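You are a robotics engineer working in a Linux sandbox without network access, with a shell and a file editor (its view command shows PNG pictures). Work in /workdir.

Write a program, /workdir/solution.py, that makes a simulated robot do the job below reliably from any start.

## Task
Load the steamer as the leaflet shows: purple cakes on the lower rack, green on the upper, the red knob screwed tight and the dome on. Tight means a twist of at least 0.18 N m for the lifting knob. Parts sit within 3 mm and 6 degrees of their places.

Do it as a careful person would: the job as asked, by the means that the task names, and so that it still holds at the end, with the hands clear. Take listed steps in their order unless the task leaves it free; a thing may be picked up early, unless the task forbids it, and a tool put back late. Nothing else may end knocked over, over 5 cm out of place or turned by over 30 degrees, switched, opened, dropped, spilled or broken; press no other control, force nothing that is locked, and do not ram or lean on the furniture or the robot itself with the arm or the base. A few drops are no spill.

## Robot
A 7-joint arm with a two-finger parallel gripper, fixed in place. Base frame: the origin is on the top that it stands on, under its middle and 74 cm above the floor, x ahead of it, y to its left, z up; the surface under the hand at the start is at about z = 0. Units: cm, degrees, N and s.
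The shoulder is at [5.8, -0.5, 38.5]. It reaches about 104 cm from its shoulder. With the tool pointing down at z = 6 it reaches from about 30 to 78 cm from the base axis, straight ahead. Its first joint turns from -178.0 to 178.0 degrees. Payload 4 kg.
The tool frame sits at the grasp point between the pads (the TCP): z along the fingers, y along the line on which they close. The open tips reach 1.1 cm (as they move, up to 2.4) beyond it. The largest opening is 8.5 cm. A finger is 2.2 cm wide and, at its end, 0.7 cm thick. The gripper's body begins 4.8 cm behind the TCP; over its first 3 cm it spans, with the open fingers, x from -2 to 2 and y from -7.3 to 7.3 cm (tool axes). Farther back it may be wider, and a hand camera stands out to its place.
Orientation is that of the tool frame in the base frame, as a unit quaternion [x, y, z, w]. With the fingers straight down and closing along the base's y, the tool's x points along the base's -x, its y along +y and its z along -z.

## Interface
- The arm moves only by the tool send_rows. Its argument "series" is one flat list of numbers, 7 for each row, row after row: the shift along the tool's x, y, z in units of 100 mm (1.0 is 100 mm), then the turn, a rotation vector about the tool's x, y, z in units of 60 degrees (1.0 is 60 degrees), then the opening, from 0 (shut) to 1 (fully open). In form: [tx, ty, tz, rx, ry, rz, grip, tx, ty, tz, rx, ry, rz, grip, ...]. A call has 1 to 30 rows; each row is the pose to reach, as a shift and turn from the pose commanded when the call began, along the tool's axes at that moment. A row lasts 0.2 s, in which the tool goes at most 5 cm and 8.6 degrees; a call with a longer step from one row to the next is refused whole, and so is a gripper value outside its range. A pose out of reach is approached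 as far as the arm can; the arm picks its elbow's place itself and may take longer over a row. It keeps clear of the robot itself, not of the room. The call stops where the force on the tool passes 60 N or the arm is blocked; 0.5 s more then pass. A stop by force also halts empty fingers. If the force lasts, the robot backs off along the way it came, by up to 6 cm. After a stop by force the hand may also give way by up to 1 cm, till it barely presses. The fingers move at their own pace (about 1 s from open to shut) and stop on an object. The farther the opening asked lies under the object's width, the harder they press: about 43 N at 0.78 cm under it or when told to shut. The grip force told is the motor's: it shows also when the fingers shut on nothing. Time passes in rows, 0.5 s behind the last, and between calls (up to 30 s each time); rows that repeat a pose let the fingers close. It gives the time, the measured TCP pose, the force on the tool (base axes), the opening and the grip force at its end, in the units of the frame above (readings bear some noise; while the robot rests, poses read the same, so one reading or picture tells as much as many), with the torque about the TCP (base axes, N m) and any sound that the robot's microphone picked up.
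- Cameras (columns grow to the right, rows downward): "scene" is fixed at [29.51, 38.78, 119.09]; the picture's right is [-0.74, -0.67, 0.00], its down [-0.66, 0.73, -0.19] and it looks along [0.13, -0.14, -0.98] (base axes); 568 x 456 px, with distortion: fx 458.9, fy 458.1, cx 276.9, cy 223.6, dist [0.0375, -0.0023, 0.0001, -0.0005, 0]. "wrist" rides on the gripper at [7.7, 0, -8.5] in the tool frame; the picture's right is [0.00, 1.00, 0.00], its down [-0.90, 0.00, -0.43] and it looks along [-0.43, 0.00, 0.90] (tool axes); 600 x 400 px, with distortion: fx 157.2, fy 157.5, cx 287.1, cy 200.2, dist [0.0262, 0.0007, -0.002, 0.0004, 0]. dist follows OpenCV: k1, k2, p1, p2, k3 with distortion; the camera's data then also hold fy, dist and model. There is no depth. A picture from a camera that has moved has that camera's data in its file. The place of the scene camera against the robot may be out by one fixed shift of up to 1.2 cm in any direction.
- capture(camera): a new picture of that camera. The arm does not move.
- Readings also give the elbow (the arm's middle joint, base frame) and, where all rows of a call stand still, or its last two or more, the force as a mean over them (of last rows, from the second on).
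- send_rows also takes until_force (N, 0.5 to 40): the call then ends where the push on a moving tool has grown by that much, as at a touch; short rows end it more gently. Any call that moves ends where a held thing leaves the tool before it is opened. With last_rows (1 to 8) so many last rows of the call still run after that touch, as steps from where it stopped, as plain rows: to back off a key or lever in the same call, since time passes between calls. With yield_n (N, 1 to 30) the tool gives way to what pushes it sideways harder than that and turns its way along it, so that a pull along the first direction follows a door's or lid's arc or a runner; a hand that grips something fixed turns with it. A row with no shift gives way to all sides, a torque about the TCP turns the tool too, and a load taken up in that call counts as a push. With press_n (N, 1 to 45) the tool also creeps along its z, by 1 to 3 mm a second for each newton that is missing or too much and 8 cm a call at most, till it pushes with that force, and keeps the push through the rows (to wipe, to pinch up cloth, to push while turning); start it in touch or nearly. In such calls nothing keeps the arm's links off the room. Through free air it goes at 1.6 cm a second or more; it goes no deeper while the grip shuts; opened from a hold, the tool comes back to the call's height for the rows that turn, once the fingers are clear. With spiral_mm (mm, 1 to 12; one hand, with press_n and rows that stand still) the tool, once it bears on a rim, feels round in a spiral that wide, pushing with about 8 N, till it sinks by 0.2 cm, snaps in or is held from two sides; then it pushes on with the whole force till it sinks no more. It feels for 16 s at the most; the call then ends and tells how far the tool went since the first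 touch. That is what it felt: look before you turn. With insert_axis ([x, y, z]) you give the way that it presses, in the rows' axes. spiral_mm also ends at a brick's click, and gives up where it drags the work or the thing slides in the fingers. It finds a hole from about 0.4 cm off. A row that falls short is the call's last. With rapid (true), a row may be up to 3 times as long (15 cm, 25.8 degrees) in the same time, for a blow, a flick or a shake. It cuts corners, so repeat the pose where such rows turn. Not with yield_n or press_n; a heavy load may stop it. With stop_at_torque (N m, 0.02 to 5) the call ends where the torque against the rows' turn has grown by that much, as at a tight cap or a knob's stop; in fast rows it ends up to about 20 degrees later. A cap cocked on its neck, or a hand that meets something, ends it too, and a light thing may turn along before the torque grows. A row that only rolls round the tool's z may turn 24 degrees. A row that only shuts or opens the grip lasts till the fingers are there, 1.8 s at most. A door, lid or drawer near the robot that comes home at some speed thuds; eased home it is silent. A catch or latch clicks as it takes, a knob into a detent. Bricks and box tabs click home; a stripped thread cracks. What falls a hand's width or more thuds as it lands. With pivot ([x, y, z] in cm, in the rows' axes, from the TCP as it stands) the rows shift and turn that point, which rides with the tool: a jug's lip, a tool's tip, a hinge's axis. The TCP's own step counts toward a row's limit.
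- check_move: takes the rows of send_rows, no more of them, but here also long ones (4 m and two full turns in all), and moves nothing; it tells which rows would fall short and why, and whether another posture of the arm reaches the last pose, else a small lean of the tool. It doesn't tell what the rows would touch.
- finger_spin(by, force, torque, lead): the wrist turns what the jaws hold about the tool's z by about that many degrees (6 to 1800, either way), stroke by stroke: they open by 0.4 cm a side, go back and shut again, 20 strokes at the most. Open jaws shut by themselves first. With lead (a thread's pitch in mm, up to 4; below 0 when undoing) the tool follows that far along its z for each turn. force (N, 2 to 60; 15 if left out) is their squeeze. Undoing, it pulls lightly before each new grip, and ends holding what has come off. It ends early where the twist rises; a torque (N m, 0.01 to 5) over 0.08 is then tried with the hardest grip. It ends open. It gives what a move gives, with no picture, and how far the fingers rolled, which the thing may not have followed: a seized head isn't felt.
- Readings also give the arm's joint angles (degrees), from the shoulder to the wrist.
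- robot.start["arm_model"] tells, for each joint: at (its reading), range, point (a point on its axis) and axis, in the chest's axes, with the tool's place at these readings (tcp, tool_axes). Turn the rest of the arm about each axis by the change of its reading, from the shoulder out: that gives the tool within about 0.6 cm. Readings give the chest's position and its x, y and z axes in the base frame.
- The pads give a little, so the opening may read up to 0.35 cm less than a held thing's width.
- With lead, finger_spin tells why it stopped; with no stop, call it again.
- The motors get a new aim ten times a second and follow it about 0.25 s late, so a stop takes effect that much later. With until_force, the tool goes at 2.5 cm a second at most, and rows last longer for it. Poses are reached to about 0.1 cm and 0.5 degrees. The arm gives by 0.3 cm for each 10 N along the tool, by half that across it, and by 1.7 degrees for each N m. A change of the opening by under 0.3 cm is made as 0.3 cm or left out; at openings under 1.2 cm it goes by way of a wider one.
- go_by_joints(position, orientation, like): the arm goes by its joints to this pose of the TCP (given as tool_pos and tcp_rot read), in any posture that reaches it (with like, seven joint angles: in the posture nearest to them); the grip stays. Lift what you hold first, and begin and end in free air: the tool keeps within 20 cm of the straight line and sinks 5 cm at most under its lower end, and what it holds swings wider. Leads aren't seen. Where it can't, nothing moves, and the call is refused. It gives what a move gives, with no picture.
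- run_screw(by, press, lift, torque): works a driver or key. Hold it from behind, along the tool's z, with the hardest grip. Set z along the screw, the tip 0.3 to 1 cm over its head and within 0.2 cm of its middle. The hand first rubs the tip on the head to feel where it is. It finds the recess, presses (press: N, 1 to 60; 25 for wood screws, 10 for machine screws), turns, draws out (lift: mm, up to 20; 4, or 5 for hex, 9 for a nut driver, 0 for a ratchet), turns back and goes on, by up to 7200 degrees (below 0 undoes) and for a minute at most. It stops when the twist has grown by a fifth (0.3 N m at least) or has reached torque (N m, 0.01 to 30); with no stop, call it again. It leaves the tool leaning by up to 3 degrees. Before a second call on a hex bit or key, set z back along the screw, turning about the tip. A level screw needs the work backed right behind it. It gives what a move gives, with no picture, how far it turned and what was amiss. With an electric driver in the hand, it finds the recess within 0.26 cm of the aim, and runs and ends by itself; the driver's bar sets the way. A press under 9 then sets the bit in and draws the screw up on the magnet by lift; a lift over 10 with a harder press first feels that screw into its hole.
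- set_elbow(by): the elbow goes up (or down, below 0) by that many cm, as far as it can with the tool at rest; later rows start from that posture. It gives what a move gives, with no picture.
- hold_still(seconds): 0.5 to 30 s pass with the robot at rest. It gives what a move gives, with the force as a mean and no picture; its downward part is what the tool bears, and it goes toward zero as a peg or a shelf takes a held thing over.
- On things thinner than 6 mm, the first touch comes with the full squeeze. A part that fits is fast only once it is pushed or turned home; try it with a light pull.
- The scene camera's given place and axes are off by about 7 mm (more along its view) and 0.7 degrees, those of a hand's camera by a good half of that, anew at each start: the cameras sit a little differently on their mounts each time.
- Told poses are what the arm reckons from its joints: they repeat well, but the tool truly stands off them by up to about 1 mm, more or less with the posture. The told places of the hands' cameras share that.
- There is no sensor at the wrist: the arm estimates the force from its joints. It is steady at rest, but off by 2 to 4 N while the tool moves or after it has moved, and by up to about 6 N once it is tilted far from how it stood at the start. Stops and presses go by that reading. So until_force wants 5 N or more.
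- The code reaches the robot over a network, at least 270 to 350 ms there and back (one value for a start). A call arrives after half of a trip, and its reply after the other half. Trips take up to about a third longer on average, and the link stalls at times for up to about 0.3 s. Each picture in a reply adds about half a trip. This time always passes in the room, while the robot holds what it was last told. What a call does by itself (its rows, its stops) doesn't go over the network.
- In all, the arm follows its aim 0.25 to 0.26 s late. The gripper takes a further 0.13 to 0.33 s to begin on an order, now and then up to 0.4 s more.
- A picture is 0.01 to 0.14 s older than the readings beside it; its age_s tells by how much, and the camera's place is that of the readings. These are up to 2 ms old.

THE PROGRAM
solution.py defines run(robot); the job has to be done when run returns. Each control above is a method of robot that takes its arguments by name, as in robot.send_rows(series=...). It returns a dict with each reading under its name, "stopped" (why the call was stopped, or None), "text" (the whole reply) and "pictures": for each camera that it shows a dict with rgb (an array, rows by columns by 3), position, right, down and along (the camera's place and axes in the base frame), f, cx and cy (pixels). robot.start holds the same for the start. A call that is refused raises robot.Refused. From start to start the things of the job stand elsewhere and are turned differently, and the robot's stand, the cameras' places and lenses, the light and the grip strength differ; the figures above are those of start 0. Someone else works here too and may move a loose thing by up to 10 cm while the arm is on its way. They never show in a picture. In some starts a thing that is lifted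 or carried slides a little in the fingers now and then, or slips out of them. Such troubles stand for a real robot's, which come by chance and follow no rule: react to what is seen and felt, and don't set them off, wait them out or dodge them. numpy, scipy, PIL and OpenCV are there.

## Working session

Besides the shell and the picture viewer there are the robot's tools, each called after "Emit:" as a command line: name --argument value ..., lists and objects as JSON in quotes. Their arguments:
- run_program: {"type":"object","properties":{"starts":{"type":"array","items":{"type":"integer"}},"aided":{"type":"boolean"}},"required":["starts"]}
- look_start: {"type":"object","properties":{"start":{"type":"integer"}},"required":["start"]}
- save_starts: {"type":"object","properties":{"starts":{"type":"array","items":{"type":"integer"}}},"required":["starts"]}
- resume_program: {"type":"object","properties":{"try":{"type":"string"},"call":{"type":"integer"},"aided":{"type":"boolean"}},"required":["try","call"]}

Start 0 reads:
clock: 0.0
tool_pos: [54.16, 4.36, 31.13]
tcp_rot: [0.0, 1.0, 0.001, 0.0]
contact_force: [0.0, 0.0, 0.0]
torque: [0.0, 0.0, 0.0]
finger_gap: 8.53
grip_force: 0.0
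joint angles: [-27.4, 40.4, -57.5, 85.7, 34.7, 73.0, 146.0]
elbow: [29.51, -13.09, 70.88]
chest position: [-0.01, 0.01, 38.48]
chest axes: [[1.0, 0.0004, 0.0], [-0.0004, 1.0, 0.0], [0.0, 0.0, 1.0]]
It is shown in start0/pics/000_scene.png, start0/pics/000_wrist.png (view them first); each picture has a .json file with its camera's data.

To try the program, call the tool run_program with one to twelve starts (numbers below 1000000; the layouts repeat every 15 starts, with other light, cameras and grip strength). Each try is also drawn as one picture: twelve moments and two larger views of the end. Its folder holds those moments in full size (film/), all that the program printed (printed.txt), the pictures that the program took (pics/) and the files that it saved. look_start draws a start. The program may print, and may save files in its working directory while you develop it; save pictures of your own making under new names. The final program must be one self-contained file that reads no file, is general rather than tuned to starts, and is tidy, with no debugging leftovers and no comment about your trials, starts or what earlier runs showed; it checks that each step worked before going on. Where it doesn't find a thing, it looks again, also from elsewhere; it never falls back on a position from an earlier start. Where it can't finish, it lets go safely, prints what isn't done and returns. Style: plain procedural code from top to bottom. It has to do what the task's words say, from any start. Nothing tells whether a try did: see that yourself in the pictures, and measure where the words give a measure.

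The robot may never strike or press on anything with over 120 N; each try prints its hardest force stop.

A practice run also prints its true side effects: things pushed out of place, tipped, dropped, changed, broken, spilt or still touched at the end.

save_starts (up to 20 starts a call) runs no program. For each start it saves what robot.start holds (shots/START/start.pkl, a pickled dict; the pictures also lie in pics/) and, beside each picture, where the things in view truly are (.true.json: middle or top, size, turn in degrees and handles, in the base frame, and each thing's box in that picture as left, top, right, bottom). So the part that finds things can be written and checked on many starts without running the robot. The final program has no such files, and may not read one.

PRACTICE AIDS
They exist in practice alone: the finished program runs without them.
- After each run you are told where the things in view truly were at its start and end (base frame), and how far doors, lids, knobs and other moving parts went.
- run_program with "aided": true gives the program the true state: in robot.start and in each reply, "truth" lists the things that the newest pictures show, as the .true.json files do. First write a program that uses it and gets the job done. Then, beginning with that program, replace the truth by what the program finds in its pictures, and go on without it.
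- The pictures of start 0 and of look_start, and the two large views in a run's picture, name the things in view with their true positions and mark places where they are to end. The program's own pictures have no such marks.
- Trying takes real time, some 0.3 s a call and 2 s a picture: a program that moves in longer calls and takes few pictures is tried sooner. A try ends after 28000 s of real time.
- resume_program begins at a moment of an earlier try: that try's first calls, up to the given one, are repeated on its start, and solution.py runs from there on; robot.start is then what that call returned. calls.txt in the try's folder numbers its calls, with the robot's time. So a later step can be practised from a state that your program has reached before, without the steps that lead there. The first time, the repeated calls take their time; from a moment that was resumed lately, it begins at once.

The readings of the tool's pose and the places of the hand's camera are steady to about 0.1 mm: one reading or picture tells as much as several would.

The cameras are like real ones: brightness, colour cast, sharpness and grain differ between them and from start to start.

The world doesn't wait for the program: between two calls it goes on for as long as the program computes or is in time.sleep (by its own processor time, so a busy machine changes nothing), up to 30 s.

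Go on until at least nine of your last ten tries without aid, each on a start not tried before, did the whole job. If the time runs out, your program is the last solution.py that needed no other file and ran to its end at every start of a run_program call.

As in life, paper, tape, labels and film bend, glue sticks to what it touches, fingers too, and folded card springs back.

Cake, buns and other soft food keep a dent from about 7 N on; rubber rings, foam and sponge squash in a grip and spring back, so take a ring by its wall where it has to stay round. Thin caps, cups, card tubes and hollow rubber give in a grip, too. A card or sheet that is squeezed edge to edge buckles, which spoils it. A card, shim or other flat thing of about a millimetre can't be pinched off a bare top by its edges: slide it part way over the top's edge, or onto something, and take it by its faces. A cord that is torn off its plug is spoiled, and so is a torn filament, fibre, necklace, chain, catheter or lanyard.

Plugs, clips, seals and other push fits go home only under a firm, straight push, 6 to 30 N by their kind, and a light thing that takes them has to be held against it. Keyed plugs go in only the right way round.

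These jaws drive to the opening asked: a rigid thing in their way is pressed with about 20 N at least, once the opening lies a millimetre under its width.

```bash
cd /workdir; ls -laR . | head -50; cat start0/pics/*.json
```

```text
.:
total 16
drwxr-xr-x  4 agent agent 4096 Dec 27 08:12 .
drwxr-xr-x 22 root  root  4096 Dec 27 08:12 ..
drwxr-xr-x  2 agent agent 4096 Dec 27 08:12 pics
drwxr-xr-x  3 agent agent 4096 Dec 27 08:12 start0

./pics:
total 8
drwxr-xr-x 2 agent agent 4096 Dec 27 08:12 .
drwxr-xr-x 4 agent agent 4096 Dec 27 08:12 ..

./start0:
total 12
drwxr-xr-x 3 agent agent 4096 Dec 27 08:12 .
drwxr-xr-x 4 agent agent 4096 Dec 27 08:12 ..
drwxr-xr-x 2 agent agent 4096 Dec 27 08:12 pics

./start0/pics:
total 724
drwxr-xr-x 2 agent agent   4096 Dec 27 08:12 .
drwxr-xr-x 3 agent agent   4096 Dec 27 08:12 ..
-rw-r--r-- 1 agent agent    276 Jan  1  1970 000_scene.json
-rw-r--r-- 1 agent agent 317258 Jan  1  1970 000_scene.png
-rw-r--r-- 1 agent agent    263 Jan  1  1970 000_wrist.json
-rw-r--r-- 1 agent agent 404415 Jan  1  1970 000_wrist.png
{"position": [29.51, 38.78, 119.09], "right": [-0.7401, -0.6725, 0.0], "down": [-0.6607, 0.7272, -0.1861], "along": [0.1251, -0.1377, -0.9825], "f": 458.9, "cx": 276.9, "cy": 223.6, "fy": 458.1, "dist": [0.0375, -0.0023, 0.0001, -0.0005, 0], "model": "radial", "age_s": 0.038}{"position": [46.5, 4.32, 39.58], "right": [-0.0028, 1.0, 0.0043], "down": [0.9028, 0.0006, 0.43], "along": [0.43, 0.0051, -0.9028], "f": 157.2, "cx": 287.1, "cy": 200.2, "fy": 157.5, "dist": [0.0262, 0.0007, -0.002, 0.0004, 0], "model": "radial", "age_s": 0.031}
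```

View /workdir/start0/pics/000_scene.png

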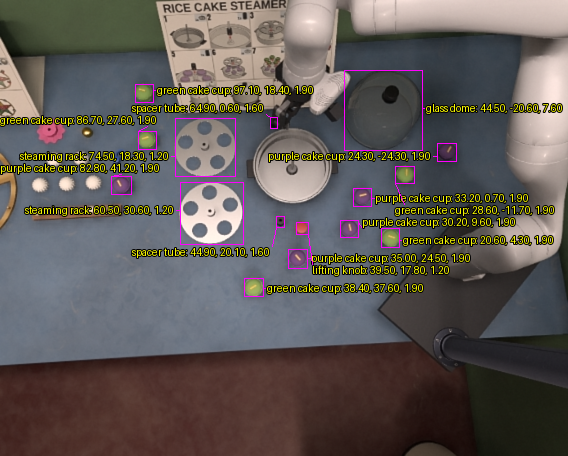

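View /workdir/start0/pics/000_wrist.png

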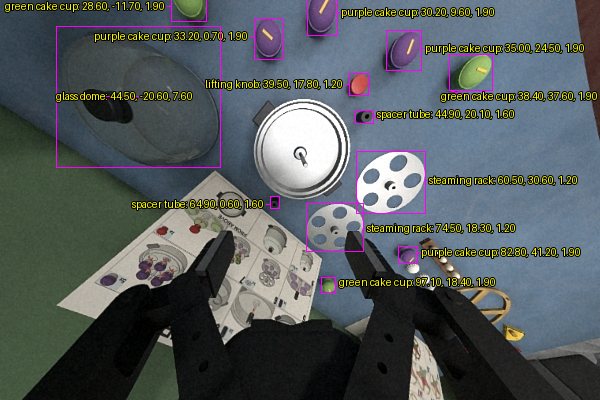

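Emit:
save_starts --starts '[0,1,2,3,4,5,6,7,8,9,10,11,12,13,14]'

```text
shots/0: start.pkl, pics/000_scene.true.json, pics/000_wrist.true.json
shots/1: start.pkl, pics/000_scene.true.json, pics/000_wrist.true.json
shots/2: start.pkl, pics/000_scene.true.json, pics/000_wrist.true.json
shots/3: start.pkl, pics/000_scene.true.json, pics/000_wrist.true.json
shots/4: start.pkl, pics/000_scene.true.json, pics/000_wrist.true.json
shots/5: start.pkl, pics/000_scene.true.json, pics/000_wrist.true.json
shots/6: start.pkl, pics/000_scene.true.json, pics/000_wrist.true.json
shots/7: start.pkl, pics/000_scene.true.json, pics/000_wrist.true.json
shots/8: start.pkl, pics/000_scene.true.json, pics/000_wrist.true.json
shots/9: start.pkl, pics/000_scene.true.json, pics/000_wrist.true.json
shots/10: start.pkl, pics/000_scene.true.json, pics/000_wrist.true.json
shots/11: start.pkl, pics/000_scene.true.json, pics/000_wrist.true.json
shots/12: start.pkl, pics/000_scene.true.json, pics/000_wrist.true.json
shots/13: start.pkl, pics/000_scene.true.json, pics/000_wrist.true.json
shots/14: start.pkl, pics/000_scene.true.json, pics/000_wrist.true.json
```

```bash
cd /workdir; ls -R shots | head -30; nproc; free -g; python3 -c "import sys,numpy,scipy,cv2;print(sys.version,numpy.__version__,scipy.__version__,cv2.__version__)"; pip list 2>/dev/null
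```

```text
shots:
0
1
10
11
12
13
14
2
3
4
5
6
7
8
9

shots/0:
pics
start.pkl

shots/0/pics:
000_scene.json
000_scene.png
000_scene.true.json
000_wrist.json
000_wrist.png
000_wrist.true.json

shots/1:
2
               total        used        free      shared  buff/cache   available
Mem:               3           0           3           0           0           3
Swap:              0           0           0
3.13.15 (main, Aug  5 2026, 12:25:43) [GCC 15.3.0] 2.3.5 1.16.1 4.12.0
```

```bash
cd /workdir; cat shots/0/pics/000_scene.true.json; echo; cat shots/0/pics/000_wrist.true.json | head -c 1500; echo; python3 -c "
import pickle
s=pickle.load(open('shots/0/start.pkl','rb'))
for k,v in s.items():
    if k=='pictures':
        for c,p in v.items(): print(c,{a:(b if a!='rgb' else b.shape) for a,b in p.items()})
    else: print(k,':',v)
"
```

```text
{"time_s": 0.0, "things": [{"name": "spacer tube", "centre": [44.9, 20.1, 1.6], "size": [2.2, 2.2, 3.1], "yaw": 22.0, "tilt": 0, "foot_top_z": [0.0, 3.1], "box": [276, 216, 284, 227]}, {"name": "steaming rack", "centre": [60.5, 30.6, 1.2], "size": [16.6, 16.7, 2.3], "yaw": -132.0, "tilt": 0, "foot_top_z": [0.0, 2.3], "box": [180, 182, 243, 244]}, {"name": "purple cake cup", "centre": [35.0, 24.5, 1.9], "size": [4.7, 4.7, 3.8], "yaw": 173.0, "tilt": 0, "foot_top_z": [0.0, 3.9], "box": [288, 249, 307, 268]}, {"name": "purple cake cup", "centre": [30.2, 9.6, 1.9], "size": [4.7, 4.7, 3.8], "yaw": -36.0, "tilt": 0, "foot_top_z": [0.0, 3.9], "box": [340, 220, 358, 237]}, {"name": "purple cake cup", "centre": [82.8, 41.2, 1.9], "size": [4.7, 4.7, 3.8], "yaw": 161.0, "tilt": 0, "foot_top_z": [0.0, 3.9], "box": [111, 176, 131, 194]}, {"name": "purple cake cup", "centre": [33.2, 0.7, 1.9], "size": [4.7, 4.7, 3.8], "yaw": 55.0, "tilt":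 0, "foot_top_z": [0.0, 3.9], "box": [353, 188, 371, 206]}, {"name": "purple cake cup", "centre": [24.3, -24.3, 1.9], "size": [4.7, 4.7, 3.8], "yaw": 102.0, "tilt": 0, "foot_top_z": [0.0, 3.9], "box": [437, 143, 456, 161]}, {"name": "spacer tube", "centre": [64.9, 0.6, 1.6], "size": [2.2, 2.2, 3.1], "yaw": 74.0, "tilt": 0, "foot_top_z": [0.0, 3.1], "box": [270, 117, 277, 128]}, {"name": "steaming rack", "centre": [74.5, 18.3, 1.2], "size": [16.6, 16.7, 2.3], "yaw": -135.0, "tilt": 0, "foot_top_z": [0.0, 2.3], "box": [175, 118, 235, 176]}, {"name": "green cake cup", "centre": [38.4, 37.6, 1.9], "size": [4.7, 4.7, 3.8], "yaw": 73.0, "tilt": 0, "foot_top_z": [0.0, 3.9], "box": [244, 278, 263, 296]}, {"name": "green cake cup", "centre": [97.1, 18.4, 1.9], "size": [4.7, 4.7, 3.8], "yaw": 28.0, "tilt": 0, "foot_top_z": [0.0, 3.9], "box": [135, 84, 153, 102]}, {"name": "green cake cup", "centre": [20.6, 4.3, 1.9], "size": [4.7, 4.7, 3.8], "yaw": -157.0, "tilt": 0, "foot_top_z": [0.0, 3.9], "box": [381, 228, 399, 247]}, {"name": "green cake cup", "centre": [28.6, -11.7, 1.9], "size": [4.7, 4.7, 3.8], "yaw": -52.0, "tilt": 0, "foot_top_z": [0.0, 3.9], "box": [395, 166, 414, 183]}, {"name": "green cake cup", "centre": [86.7, 27.6, 1.9], "size": [4.7, 4.7, 3.8], "yaw": 59.0, "tilt": 0, "foot_top_z": [0.0, 3.9], "box": [138, 131, 156, 149]}, {"name": "glass dome", "centre": [44.5, -20.6, 7.6], "size": [19.2, 19.2, 15.2], "yaw": -130.0, "tilt": 0, "foot_top_z": [0.0, 15.2], "box": [344, 70, 422, 150]}, {"name": "lifting knob", "centre": [39.5, 17.8, 1.2], "size": [3.2, 3.2, 2.4], "yaw": -143.0, "tilt": 0, "foot_top_z": [0.0, 2.4], "box": [296, 222, 308, 234]}]}
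{"time_s": 0.0, "things": [{"name": "spacer tube", "centre": [44.9, 20.1, 1.6], "size": [2.2, 2.2, 3.1], "yaw": 22.0, "tilt": 0, "foot_top_z": [0.0, 3.1], "box": [355, 110, 373, 123]}, {"name": "steaming rack", "centre": [60.5, 30.6, 1.2], "size": [16.6, 16.7, 2.3], "yaw": -132.0, "tilt": 0, "foot_top_z": [0.0, 2.3], "box": [356, 151, 425, 213]}, {"name": "purple cake cup", "centre": [35.0, 24.5, 1.9], "size": [4.7, 4.7, 3.8], "yaw": 173.0, "tilt": 0, "foot_top_z": [0.0, 3.9], "box": [386, 30, 421, 70]}, {"name": "purple cake cup", "centre": [30.2, 9.6, 1.9], "size": [4.7, 4.7, 3.8], "yaw": -36.0, "tilt": 0, "foot_top_z": [0.0, 3.9], "box": [307, -5, 337, 35]}, {"name": "purple cake cup", "centre": [82.8, 41.2, 1.9], "size": [4.7, 4.7, 3.8], "yaw": 161.0, "tilt": 0, "foot_top_z": [0.0, 3.9], "box": [398, 246, 417, 263]}, {"name": "purple cake cup", "centre": [33.2, 0.7, 1.9], "size": [4.7, 4.7, 3.8], "yaw": 55.0, "tilt": 0, "foot_top_z": [0.0, 3.9], "box": [254, 18, 282, 59]}, {"name": "purple cake cup", "centre": [24.3, -24.3, 1.9], "size": [4.7, 4.7, 3.8], "yaw": 102.0, "tilt": 0, "foot_top_z": [0.0, 3.9]}, {"name": "spacer tube", "centre": [64.9, 0.6, 1.6], "size": [2.2, 2.2, 3.1], "yaw": 74.0, "tilt": 0, "foot_top_z": [0.0, 3.1], "box": [270, 196, 279, 208]}, {"name": "steaming rack", "centre": [74.5, 18.3, 1.2], "size": [16.6, 16.7, 2.3], "yaw": -135.0, "tilt": 0, "foot_top_z": [0.0, 2.3], "box": [306, 203, 363, 251]}, {"name": "green cake cup", "centre": [38.4, 37.6, 1.
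stopped : None
text : clock: 0.0
tool_pos: [54.16, 4.36, 31.13]
tcp_rot: [0.0, 1.0, 0.001, 0.0]
contact_force: [0.0, 0.0, 0.0]
torque: [0.0, 0.0, 0.0]
finger_gap: 8.53
grip_force: 0.0
joint angles: [-27.4, 40.4, -57.5, 85.7, 34.7, 73.0, 146.0]
elbow: [29.51, -13.09, 70.88]
chest position: [-0.01, 0.01, 38.48]
chest axes: [[1.0, 0.0004, 0.0], [-0.0004, 1.0, 0.0], [0.0, 0.0, 1.0]]
clock : 0.0
tool_pos : [54.16, 4.36, 31.13]
tcp_rot : [0.0, 1.0, 0.001, 0.0]
contact_force : [0.0, 0.0, 0.0]
torque : [0.0, 0.0, 0.0]
finger_gap : 8.53
grip_force : 0.0
joint angles : [-27.4, 40.4, -57.5, 85.7, 34.7, 73.0, 146.0]
elbow : [29.51, -13.09, 70.88]
chest position : [-0.01, 0.01, 38.48]
chest axes : [[1.0, 0.0004, 0.0], [-0.0004, 1.0, 0.0], [0.0, 0.0, 1.0]]
scene {'position': array([ 29.51,  38.78, 119.09]), 'right': array([-0.7401, -0.6725,  0.    ]), 'down': array([-0.6607,  0.7272, -0.1861]), 'along': array([ 0.1251, -0.1377, -0.9825]), 'f': 458.9, 'cx': 276.9, 'cy': 223.6, 'fy': 458.1, 'dist': array([ 0.0375, -0.0023,  0.0001, -0.0005,  0.    ]), 'model': 'radial', 'age_s': 0.038, 'rgb': (456, 568, 3)}
wrist {'position': array([46.5 ,  4.32, 39.58]), 'right': array([-0.0028,  1.    ,  0.0043]), 'down': array([9.028e-01, 6.000e-04, 4.300e-01]), 'along': array([ 0.43  ,  0.0051, -0.9028]), 'f': 157.2, 'cx': 287.1, 'cy': 200.2, 'fy': 157.5, 'dist': array([ 0.0262,  0.0007, -0.002 ,  0.0004,  0.    ]), 'model': 'radial', 'age_s': 0.031, 'rgb': (400, 600, 3)}
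arm_model : {'at': [-27.41, 40.39, -57.46, 85.69, 34.7, 73.02, 146.01], 'range': [[-175.0, 175.0], [-126.0, 126.0], [-175.0, 175.0], [2.0, 145.0], [-175.0, 175.0], [-117.0, 117.0], [-175.0, 175.0]], 'point': [[6.0, 0.0, -12.83], [5.75, -0.48, 0.0], [17.56, -7.32, 16.03], [29.46, -13.1, 32.4], [45.78, -1.45, 26.69], [54.17, 4.24, 23.62], [54.17, 4.3, 6.87]], 'axis': [[0.0, 0.0, 1.0], [0.4604, 0.8877, 0.0], [-0.5753, 0.2984, -0.7616], [-0.3223, 0.7731, 0.5463], [-0.7929, -0.5357, 0.2904], [-0.5593, 0.8289, 0.0018], [-0.0005, -0.0025, 1.0]], 'slides': [False, False, False, False, False, False, False], 'tcp': [54.17, 4.34, -7.33], 'tool_axes': [[-1.0, -0.0003, -0.0005], [-0.0003, 1.0, 0.0025], [0.0005, 0.0025, -1.0]]}
```

```bash
cd /workdir; mkdir -p dev; cat > dev/mont.py <<'E'
import cv2,numpy as np,sys
for cam in ['scene','wrist']:
  for g in range(0,15,6):
    ims=[cv2.imread(f'shots/{i}/pics/000_{cam}.png') for i in range(g,min(g+6,15))]
    H=max(i.shape[0] for i in ims);W=max(i.shape[1] for i in ims)
    M=np.zeros((2*H,3*W,3),np.uint8)
    for k,im in enumerate(ims):
        cv2.putText(im,str(g+k),(5,25),0,0.9,(0,255,255),2)
        M[k//3*H:k//3*H+im.shape[0],k%3*W:k%3*W+im.shape[1]]=im
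    cv2.imwrite(f'dev/m_{cam}_{g}.png',M)
E
python3 dev/mont.py
```

```text
(no output)
```

View /workdir/dev/m_scene_0.png

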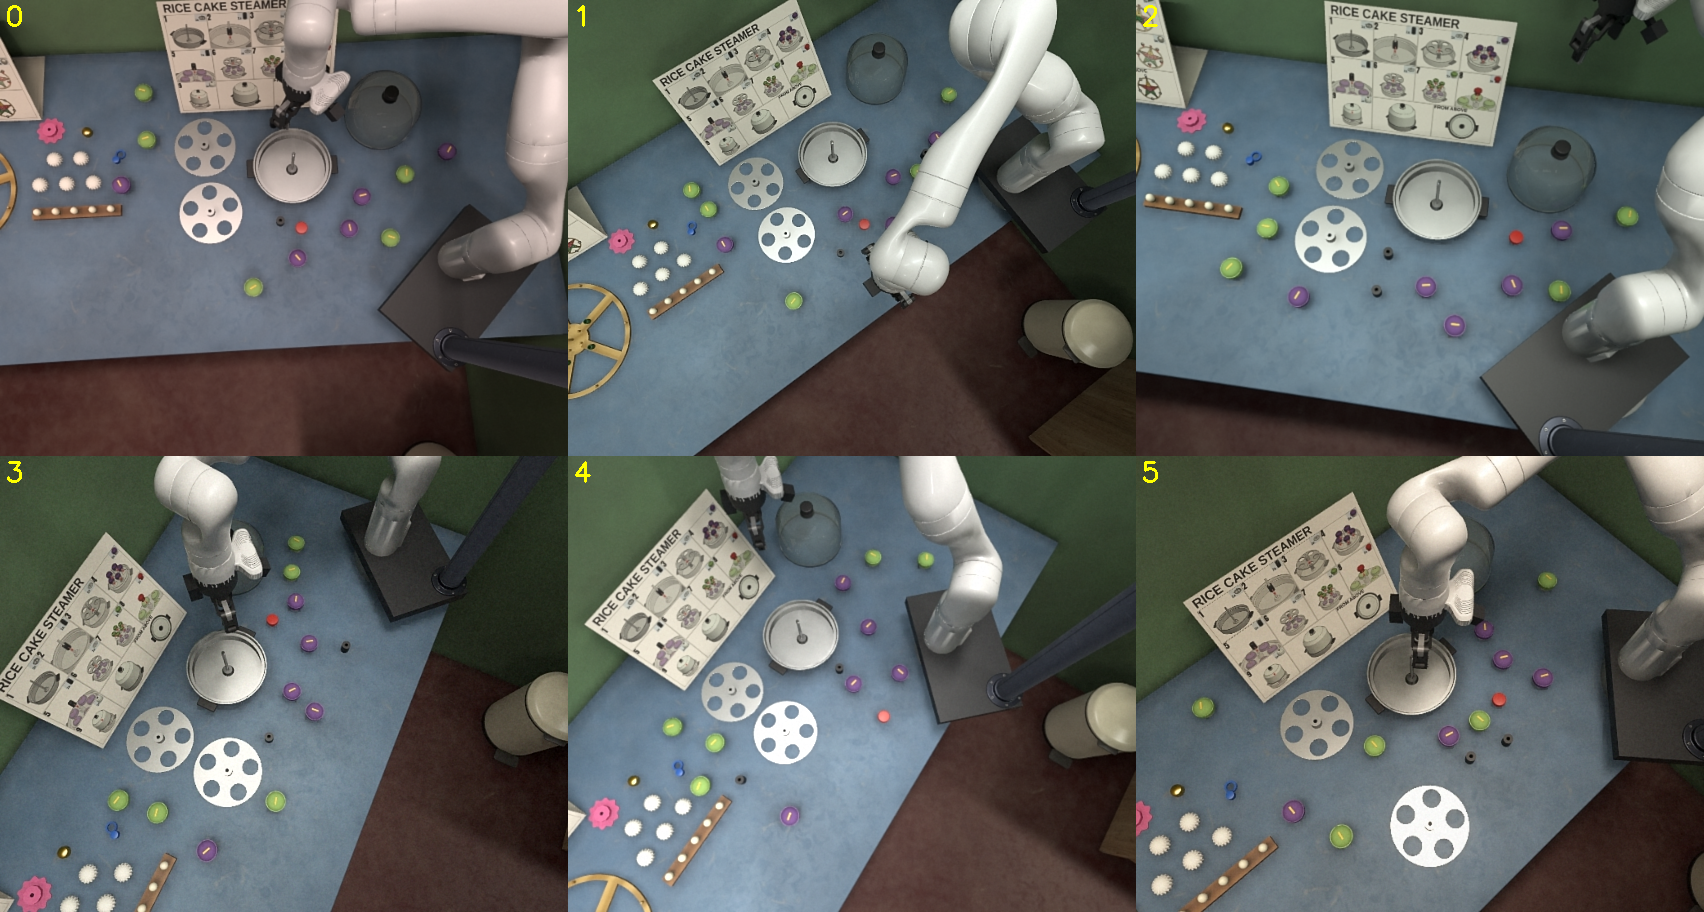

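View /workdir/dev/m_scene_6.png

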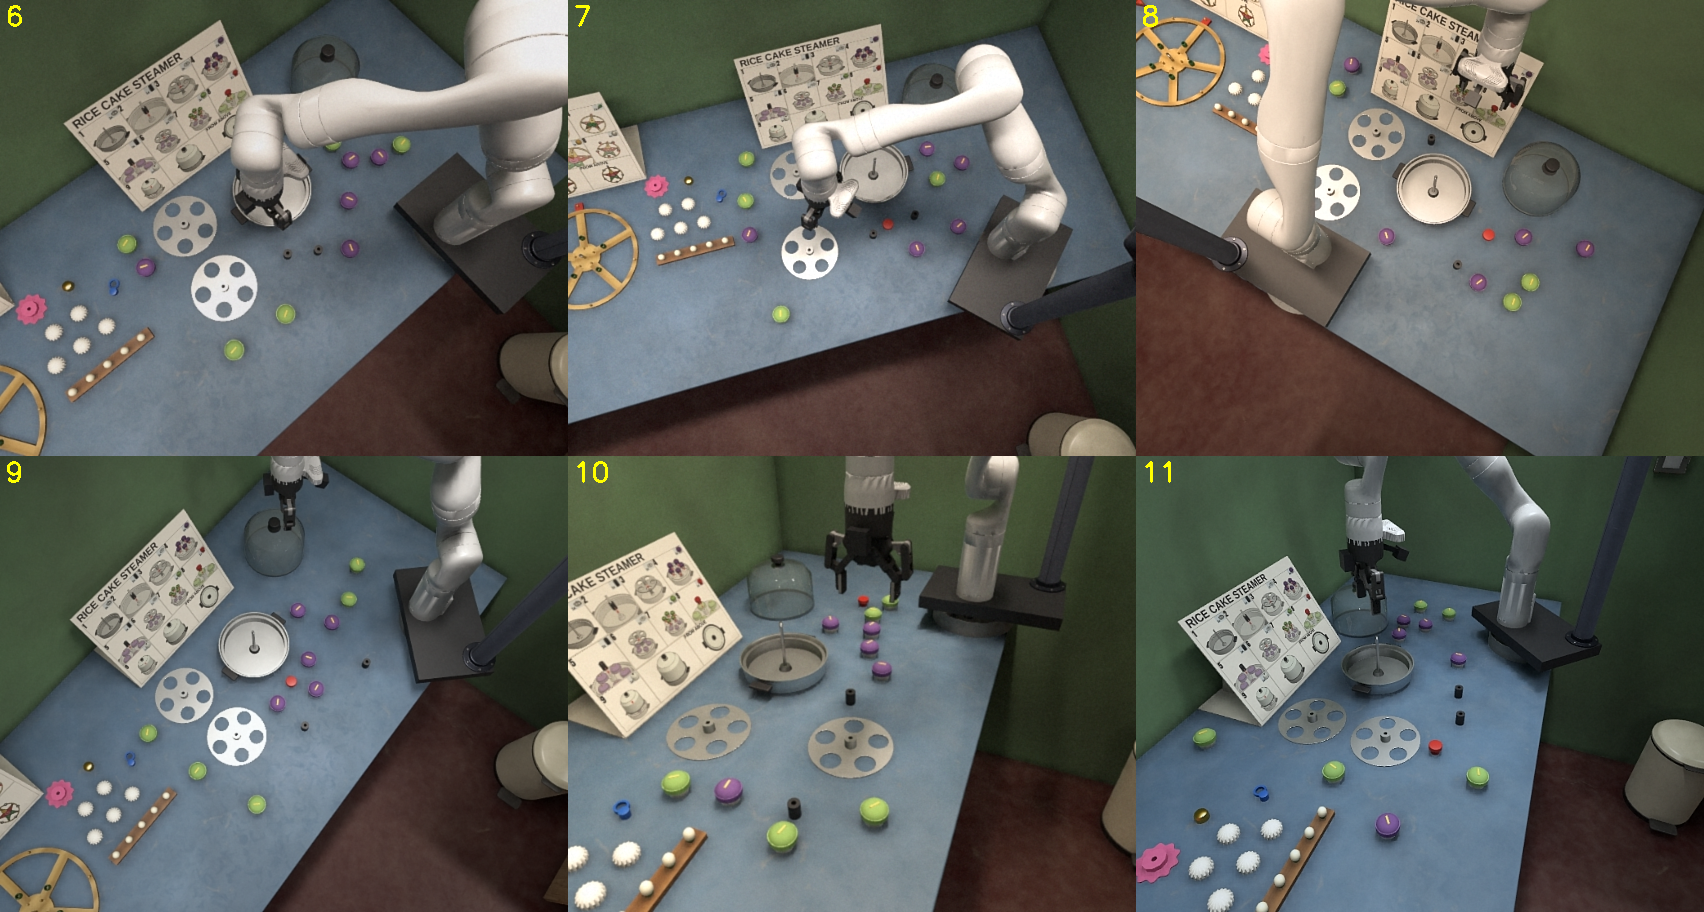

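View /workdir/dev/m_scene_12.png

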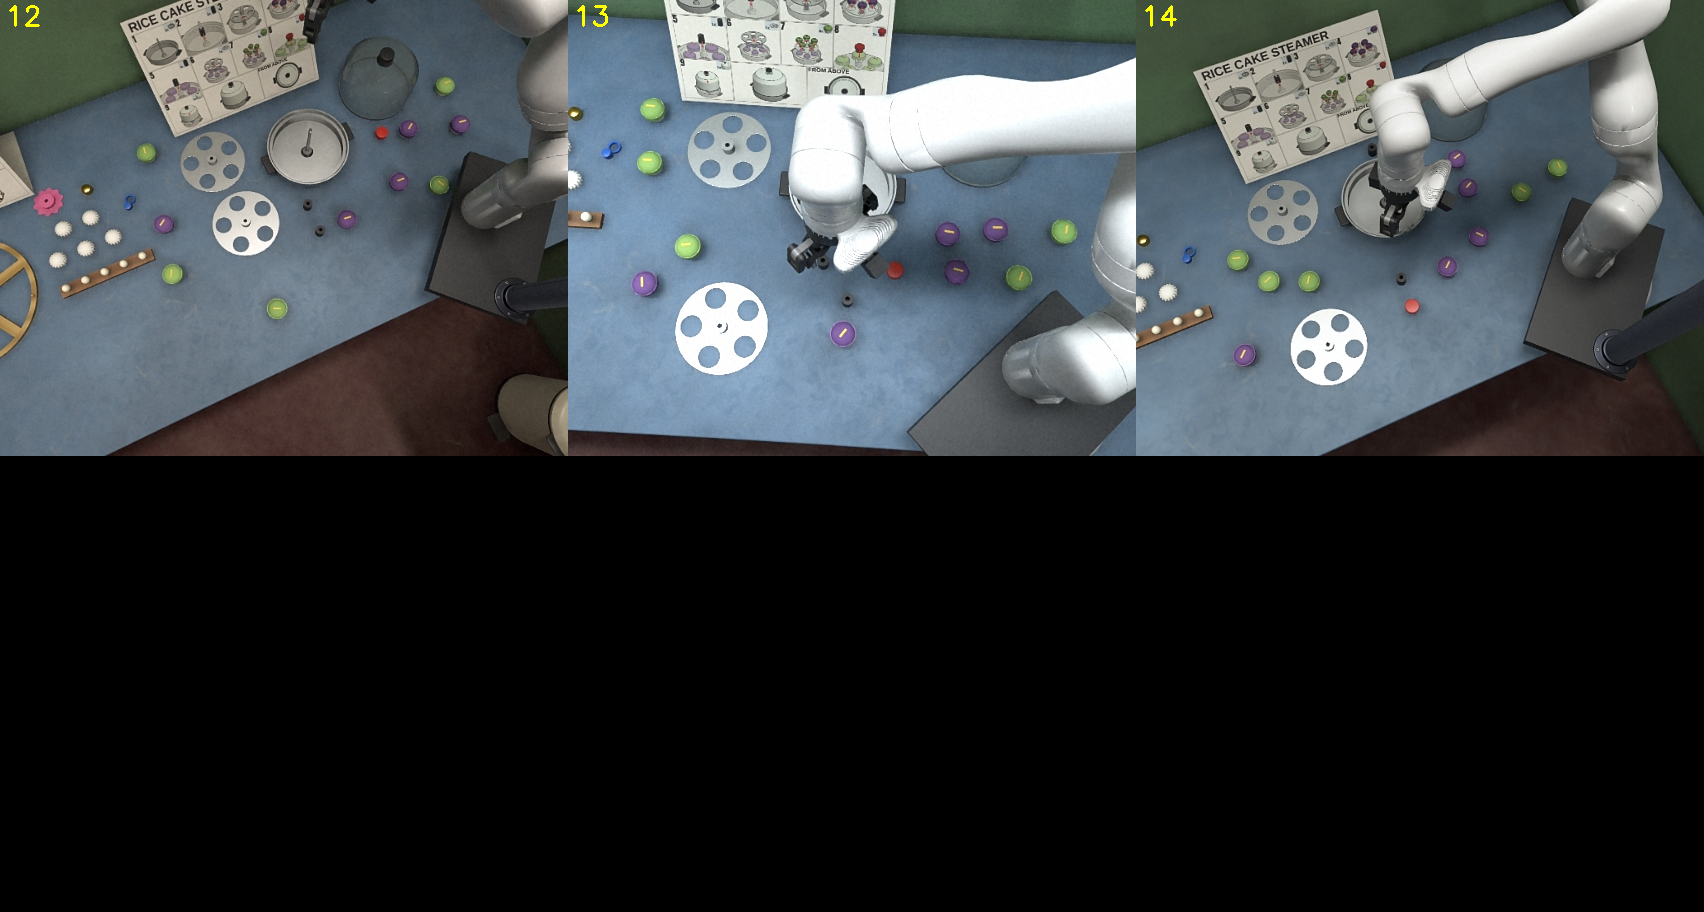

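```bash
cd /workdir; python3 -c "
import pickle,json,math
for i in range(15):
    s=pickle.load(open(f'shots/{i}/start.pkl','rb'))
    T={}
    for c in ['scene','wrist']:
        for t in json.load(open(f'shots/{i}/pics/000_{c}.true.json'))['things']:
            T[(t['name'],tuple(t['centre']))]=t
    print(i,s['tool_pos'],s['tcp_rot'],s['joint angles'],s['chest position'])
    N={}
    for (n,c),t in T.items(): N.setdefault(n,[]).append('(%.0f,%.0f|r%.0f)'%(c[0],c[1],math.hypot(*c[:2])))
    for n in sorted(N): print('    ',n,' '.join(N[n]), set(tuple(t['size']) for (m,c),t in T.items() if m==n))
" | head -120
```

```text
0 [54.16, 4.36, 31.13] [0.0, 1.0, 0.001, 0.0] [-27.4, 40.4, -57.5, 85.7, 34.7, 73.0, 146.0] [-0.01, 0.01, 38.48]
     glass dome (44,-21|r49) {(19.2, 19.2, 15.2)}
     green cake cup (38,38|r54) (97,18|r99) (21,4|r21) (29,-12|r31) (87,28|r91) {(4.7, 4.7, 3.8)}
     lifting knob (40,18|r43) {(3.2, 3.2, 2.4)}
     purple cake cup (35,24|r43) (30,10|r32) (83,41|r92) (33,1|r33) (24,-24|r34) {(4.7, 4.7, 3.8)}
     spacer tube (45,20|r49) (65,1|r65) {(2.2, 2.2, 3.1)}
     steaming rack (60,31|r68) (74,18|r77) {(16.6, 16.7, 2.3)}
1 [54.35, 1.45, 28.83] [0.0, 1.0, 0.001, 0.001] [-31.3, 42.6, -58.3, 88.0, 37.7, 70.6, 147.0] [0.0, 0.02, 38.49]
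     glass dome (15,-52|r54) {(19.2, 19.2, 15.2)}
     green cake cup (76,-8|r76) (83,-52|r98) (24,-18|r30) (0,-33|r33) (82,-44|r93) {(4.7, 4.7, 3.8)}
     lifting knob (47,-14|r49) {(3.2, 3.2, 2.4)}
     purple cake cup (31,-21|r37) (13,-23|r27) (83,-33|r89) (50,-20|r53) (40,-9|r41) {(4.7, 4.7, 3.8)}
     spacer tube (57,-11|r58) (18,-22|r28) {(2.2, 2.2, 3.1)}
     steaming rack (67,-25|r72) (66,-44|r79) {(16.6, 16.7, 2.3)}
2 [45.65, -29.56, 35.36] [-0.001, 1.0, 0.0, 0.0] [-25.9, 27.9, 17.6, 80.5, -8.5, 72.9, -136.0] [0.01, 0.0, 38.49]
     glass dome (39,-23|r45) {(19.2, 19.2, 15.2)}
     green cake cup (67,39|r78) (75,32|r81) (16,-5|r16) (19,-30|r35) (63,50|r81) {(4.7, 4.7, 3.8)}
     lifting knob (31,-6|r31) {(3.2, 3.2, 2.4)}
     purple cake cup (23,18|r30) (34,18|r38) (49,42|r64) (23,3|r23) (26,-15|r30) {(4.7, 4.7, 3.8)}
     spacer tube (40,27|r48) (45,20|r50) {(2.2, 2.2, 3.1)}
     steaming rack (57,29|r64) (70,15|r71) {(16.6, 16.7, 2.3)}
3 [53.36, 17.17, 33.19] [0.0, 1.0, -0.001, 0.0] [-2.5, 35.2, -38.7, 79.4, 22.2, 73.1, 142.4] [-0.0, 0.01, 38.49]
     glass dome (45,-13|r47) {(19.2, 19.2, 15.2)}
     green cake cup (55,54|r77) (90,41|r99) (25,-12|r28) (30,-4|r30) (82,47|r94) {(4.7, 4.7, 3.8)}
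     lifting knob (40,8|r41) {(3.2, 3.2, 2.4)}
     purple cake cup (42,29|r51) (32,5|r33) (74,58|r94) (33,18|r38) (39,36|r53) {(4.7, 4.7, 3.8)}
     spacer tube (24,22|r33) (52,39|r65) {(2.2, 2.2, 3.1)}
     steaming rack (64,43|r77) (78,29|r83) {(16.6, 16.7, 2.3)}
4 [46.13, -28.73, 27.23] [0.0, 1.0, 0.0, 0.0] [-25.9, 32.2, 15.5, 89.0, -9.5, 60.0, -136.1] [-0.0, -0.01, 38.47]
     glass dome (34,-42|r54) {(19.2, 19.2, 15.2)}
     green cake cup (74,24|r77) (79,8|r79) (17,-31|r35) (2,-27|r27) (69,14|r70) {(4.7, 4.7, 3.8)}
     lifting knob (24,16|r29) {(3.2, 3.2, 2.4)}
     purple cake cup (17,5|r18) (27,-25|r37) (53,36|r64) (23,-10|r25) (30,6|r31) {(4.7, 4.7, 3.8)}
     spacer tube (33,0|r33) (64,25|r68) {(2.2, 2.2, 3.1)}
     steaming rack (51,15|r53) (63,1|r63) {(16.6, 16.7, 2.3)}
5 [53.59, 9.17, 32.59] [-0.001, 1.0, 0.0, 0.001] [-21.7, 39.7, -58.1, 84.0, 34.1, 75.1, 140.9] [0.01, -0.01, 38.45]
     glass dome (47,-29|r55) {(19.2, 19.2, 15.2)}
     green cake cup (63,21|r66) (68,41|r79) (40,14|r42) (23,-25|r34) (103,15|r104) {(4.7, 4.7, 3.8)}
     lifting knob (35,8|r36) {(3.2, 3.2, 2.4)}
     purple cake cup (25,2|r25) (39,-10|r40) (79,36|r87) (34,-2|r35) (46,18|r50) {(4.7, 4.7, 3.8)}
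     spacer tube (33,18|r38) (42,22|r47) {(2.2, 2.2, 3.1)}
     steaming rack (50,37|r62) (77,16|r79) {(16.6, 16.7, 2.3)}
6 [40.38, -28.98, 24.8] [0.0, 1.0, 0.0, 0.0] [-33.9, 28.9, 9.3, 99.9, -5.7, 51.7, -134.4] [-0.0, -0.0, 38.46]
     glass dome (-1,-54|r54) {(19.2, 19.2, 15.2)}
     green cake cup (50,-10|r51) (70,-50|r86) (-4,-25|r25) (10,-38|r39) (65,-11|r66) {(4.7, 4.7, 3.8)}
     purple cake cup (3,-26|r26) (18,-22|r28) (70,-42|r81) (26,-12|r29) (10,-30|r32) {(4.7, 4.7, 3.8)}
     spacer tube (40,-21|r45) (33,-17|r37) {(2.2, 2.2, 3.1)}
     steamer pan (32,-37|r49) {(24.4, 20.6, 13.4)}
     steaming rack (58,-25|r63) (56,-45|r71) {(16.6, 16.7, 2.3)}
7 [49.91, 21.58, 32.91] [0.0, 1.0, 0.0, 0.0] [3.7, 32.9, -37.0, 83.0, 20.3, 70.8, 137.0] [0.01, -0.0, 38.48]
     glass dome (45,-34|r56) {(19.2, 19.2, 15.2)}
     green cake cup (51,47|r69) (85,12|r86) (31,-11|r33) (78,23|r82) {(4.7, 4.7, 3.8)}
     lifting knob (37,9|r38) {(3.2, 3.2, 2.4)}
     purple cake cup (19,-1|r19) (27,-20|r33) (71,32|r78) (26,11|r29) (38,-19|r43) {(4.7, 4.7, 3.8)}
     spacer tube (40,13|r42) (32,2|r32) {(2.2, 2.2, 3.1)}
     steamer pan (49,-4|r49) {(24.4, 20.6, 13.4)}
     steaming rack (54,27|r60) (70,8|r70) {(16.6, 16.7, 2.3)}
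8 [49.98, -20.86, 35.42] [0.0, 1.0, 0.0, 0.0] [-3.1, 28.8, 35.9, 82.6, -17.1, 74.1, -139.6] [0.0, -0.0, 38.47]
     glass dome (54,-42|r69) {(19.2, 19.2, 15.2)}
     green cake cup (22,24|r32) (51,23|r56) (20,-51|r55) (27,-53|r59) (32,22|r39) {(4.7, 4.7, 3.8)}
     lifting knob (33,-37|r50) {(3.2, 3.2, 2.4)}
     purple cake cup (20,-41|r46) (43,-62|r75) (60,23|r64) (19,-13|r23) (37,-46|r59) {(4.7, 4.7, 3.8)}
     spacer tube (22,-34|r40) (51,-10|r52) {(2.2, 2.2, 3.1)}
     steaming rack (22,8|r24) (45,6|r45) {(16.6, 16.7, 2.3)}
9 [44.57, -18.12, 35.41] [-0.001, 1.0, 0.0, 0.0] [1.3, 20.7, 37.1, 94.6, -13.2, 69.2, -141.2] [-0.01, -0.0, 38.48]
     glass dome (46,-30|r55) {(19.2, 19.2, 15.2)}
     green cake cup (60,49|r77) (75,38|r84) (26,-9|r27) (21,-20|r29) (88,26|r92) {(4.7, 4.7, 3.8)}
     lifting knob (46,15|r49) {(3.2, 3.2, 2.4)}
     purple cake cup (42,-7|r42) (32,-2|r32) (51,22|r55) (40,9|r41) (40,19|r44) {(4.7, 4.7, 3.8)}
     spacer tube (44,29|r53) (24,12|r27) {(2.2, 2.2, 3.1)}
     steaming rack (64,29|r70) (78,16|r79) {(16.6, 16.7, 2.3)}
10 [52.85, -12.55, 30.23] [0.0, 1.0, -0.001, 0.0] [15.8, 35.5, 51.1, 88.9, -28.7, 69.5, -139.8] [-0.01, -0.01, 38.48]
     glass dome (12,-54|r55) {(19.2, 19.2, 15.2)}
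     green cake cup (75,-3|r75) (82,-37|r90) (12,-26|r28) (3,-23|r24) (85,-14|r86) {(4.7, 4.7, 3.8)}
     lifting knob (4,-31|r32) {(3.2, 3.2, 2.4)}
     purple cake cup (20,-23|r30) (28,-21|r35) (80,-28|r85) (36,-15|r39) (21,-34|r40) {(4.7, 4.7, 3.8)}
     spacer tube (48,-18|r51) (79,-16|r80) {(2.2, 2.2, 3.1)}
     steaming rack (60,-13|r62) (67,-41|r79) {(16.6, 16.7, 2.3)}
11 [54.1, 6.26, 29.26] [0.0, 1.0, 0.0, 0.001] [-26.1, 43.4, -60.3, 87.2, 38.8, 72.2, 140.5] [0.01, -0.01, 38.5]
     glass dome (43,-34|r55) {(19.2, 19.2, 15.2)}
     green cake cup (44,42|r61) (71,28|r76) (14,-24|r28) (20,-34|r39) (95,5|r95) {(4.7, 4.7, 3.8)}
     lifting knob (48,30|r56) {(3.2, 3.2, 2.4)}
     purple cake cup (25,1|r25) (30,-26|r40) (66,44|r80) (25,-21|r32) (35,-19|r40) {(4.7, 4.7, 3.8)}
     spacer tube (32,14|r35) (38,24|r44) {(2.2, 2.2, 3.1)}
     steaming rack (57,22|r61) (71,8|r71) {(16.6, 16.7, 2.3)}
12 [52.33, -14.67, 35.33] [-0.001, 1.0, 0.0, -0.002] [12.4, 32.1, 50.3, 82.9, -24.7, 76.7, -140.7] [0.01, -0.01, 38.47]
     glass dome (38,-28|r47) {(19.2, 19.2, 15.2)}
     green cake cup (68,38|r78) (87,12|r88) (15,-6|r16) (21,-33|r39) (42,37|r56) {(4.7, 4.7, 3.8)}
     lifting knob (32,-15|r36) {(3.2, 3.2, 2.4)}
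     purple cake cup (24,-3|r24) (26,-18|r32) (75,28|r80) (33,11|r35) (14,-24|r28) {(4.7, 4.7, 3.8)}
     spacer tube (44,10|r45) (38,16|r42) {(2.2, 2.2, 3.1)}
     steaming rack (57,20|r60) (71,8|r71) {(16.6, 16.7, 2.3)}
13 [39.99, 12.54, 26.73] [-0.001, 1.0, 0.0, 0.0] [-13.8, 24.3, -45.2, 112.9, 21.8, 51.6, 137.4] [-0.0, -0.01, 38.49]
     glass dome (42,-28|r50) {(19.2, 19.2, 15.2)}
     green cake cup (63,30|r69) (90,18|r92) (17,-13|r21) (18,-26|r31) (81,25|r85) {(4.7, 4.7, 3.8)}
     lifting knob (34,4|r34) {(3.2, 3.2, 2.4)}
     purple cake cup (26,-5|r26) (27,-16|r31) (62,40|r74) (31,19|r36) (32,-9|r33) {(4.7, 4.7, 3.8)}
     spacer tube (44,12|r46) (35,14|r38) {(2.2, 2.2, 3.1)}
     steaming rack (47,34|r58) (74,11|r75) {(16.6, 16.7, 2.3)}
14 [42.86, 12.12, 32.25] [0.0, 1.0, 0.0, 0.0] [-18.2, 23.4, -49.7, 102.8, 19.9, 62.9, 141.7] [0.01, -0.02, 38.48]
     glass dome (47,-30|r56) {(19.2, 19.2, 15.2)}
     green cake cup (69,28|r75) (78,26|r82) (23,-14|r27) (17,-23|r29) (61,25|r66) {(4.7, 4.7, 3.8)}
     lifting knob (37,22|r43) {(3.2, 3.2, 2.4)}
     purple cake cup (29,1|r29) (40,-16|r44) (66,45|r80) (35,-10|r37) (33,10|r34) {(4.7, 4.7, 3.8)}
     spacer tube (42,17|r45) (61,-12|r62) {(2.2, 2.2, 3.1)}
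     steaming rack (51,36|r62) (74,11|r75) {(16.6, 16.7, 2.3)}
```

Emit:
look_start --start 10

```text
clock: 0.0
tool_pos: [52.85, -12.55, 30.23]
tcp_rot: [0.0, 1.0, -0.001, 0.0]
contact_force: [0.0, 0.0, 0.0]
torque: [0.0, 0.0, 0.0]
finger_gap: 8.51
grip_force: 0.1
joint angles: [15.8, 35.5, 51.1, 88.9, -28.7, 69.5, -139.8]
elbow: [30.1, 5.98, 72.41]
chest position: [-0.01, -0.01, 38.48]
chest axes: [[1.0, 0.0, 0.0], [0.0, 1.0, 0.0], [0.0, 0.0, 1.0]]
pictures: runs/002_start10/pics/000_scene.png, runs/002_start10/pics/000_wrist.png
```

```bash
cd /workdir; python3 -c "
import cv2
im=cv2.imread('shots/2/pics/000_scene.png')
cv2.imwrite('dev/a.png',cv2.resize(im[0:150,180:390],None,fx=6,fy=6,interpolation=cv2.INTER_CUBIC))
"
```

```text
(no output)
```

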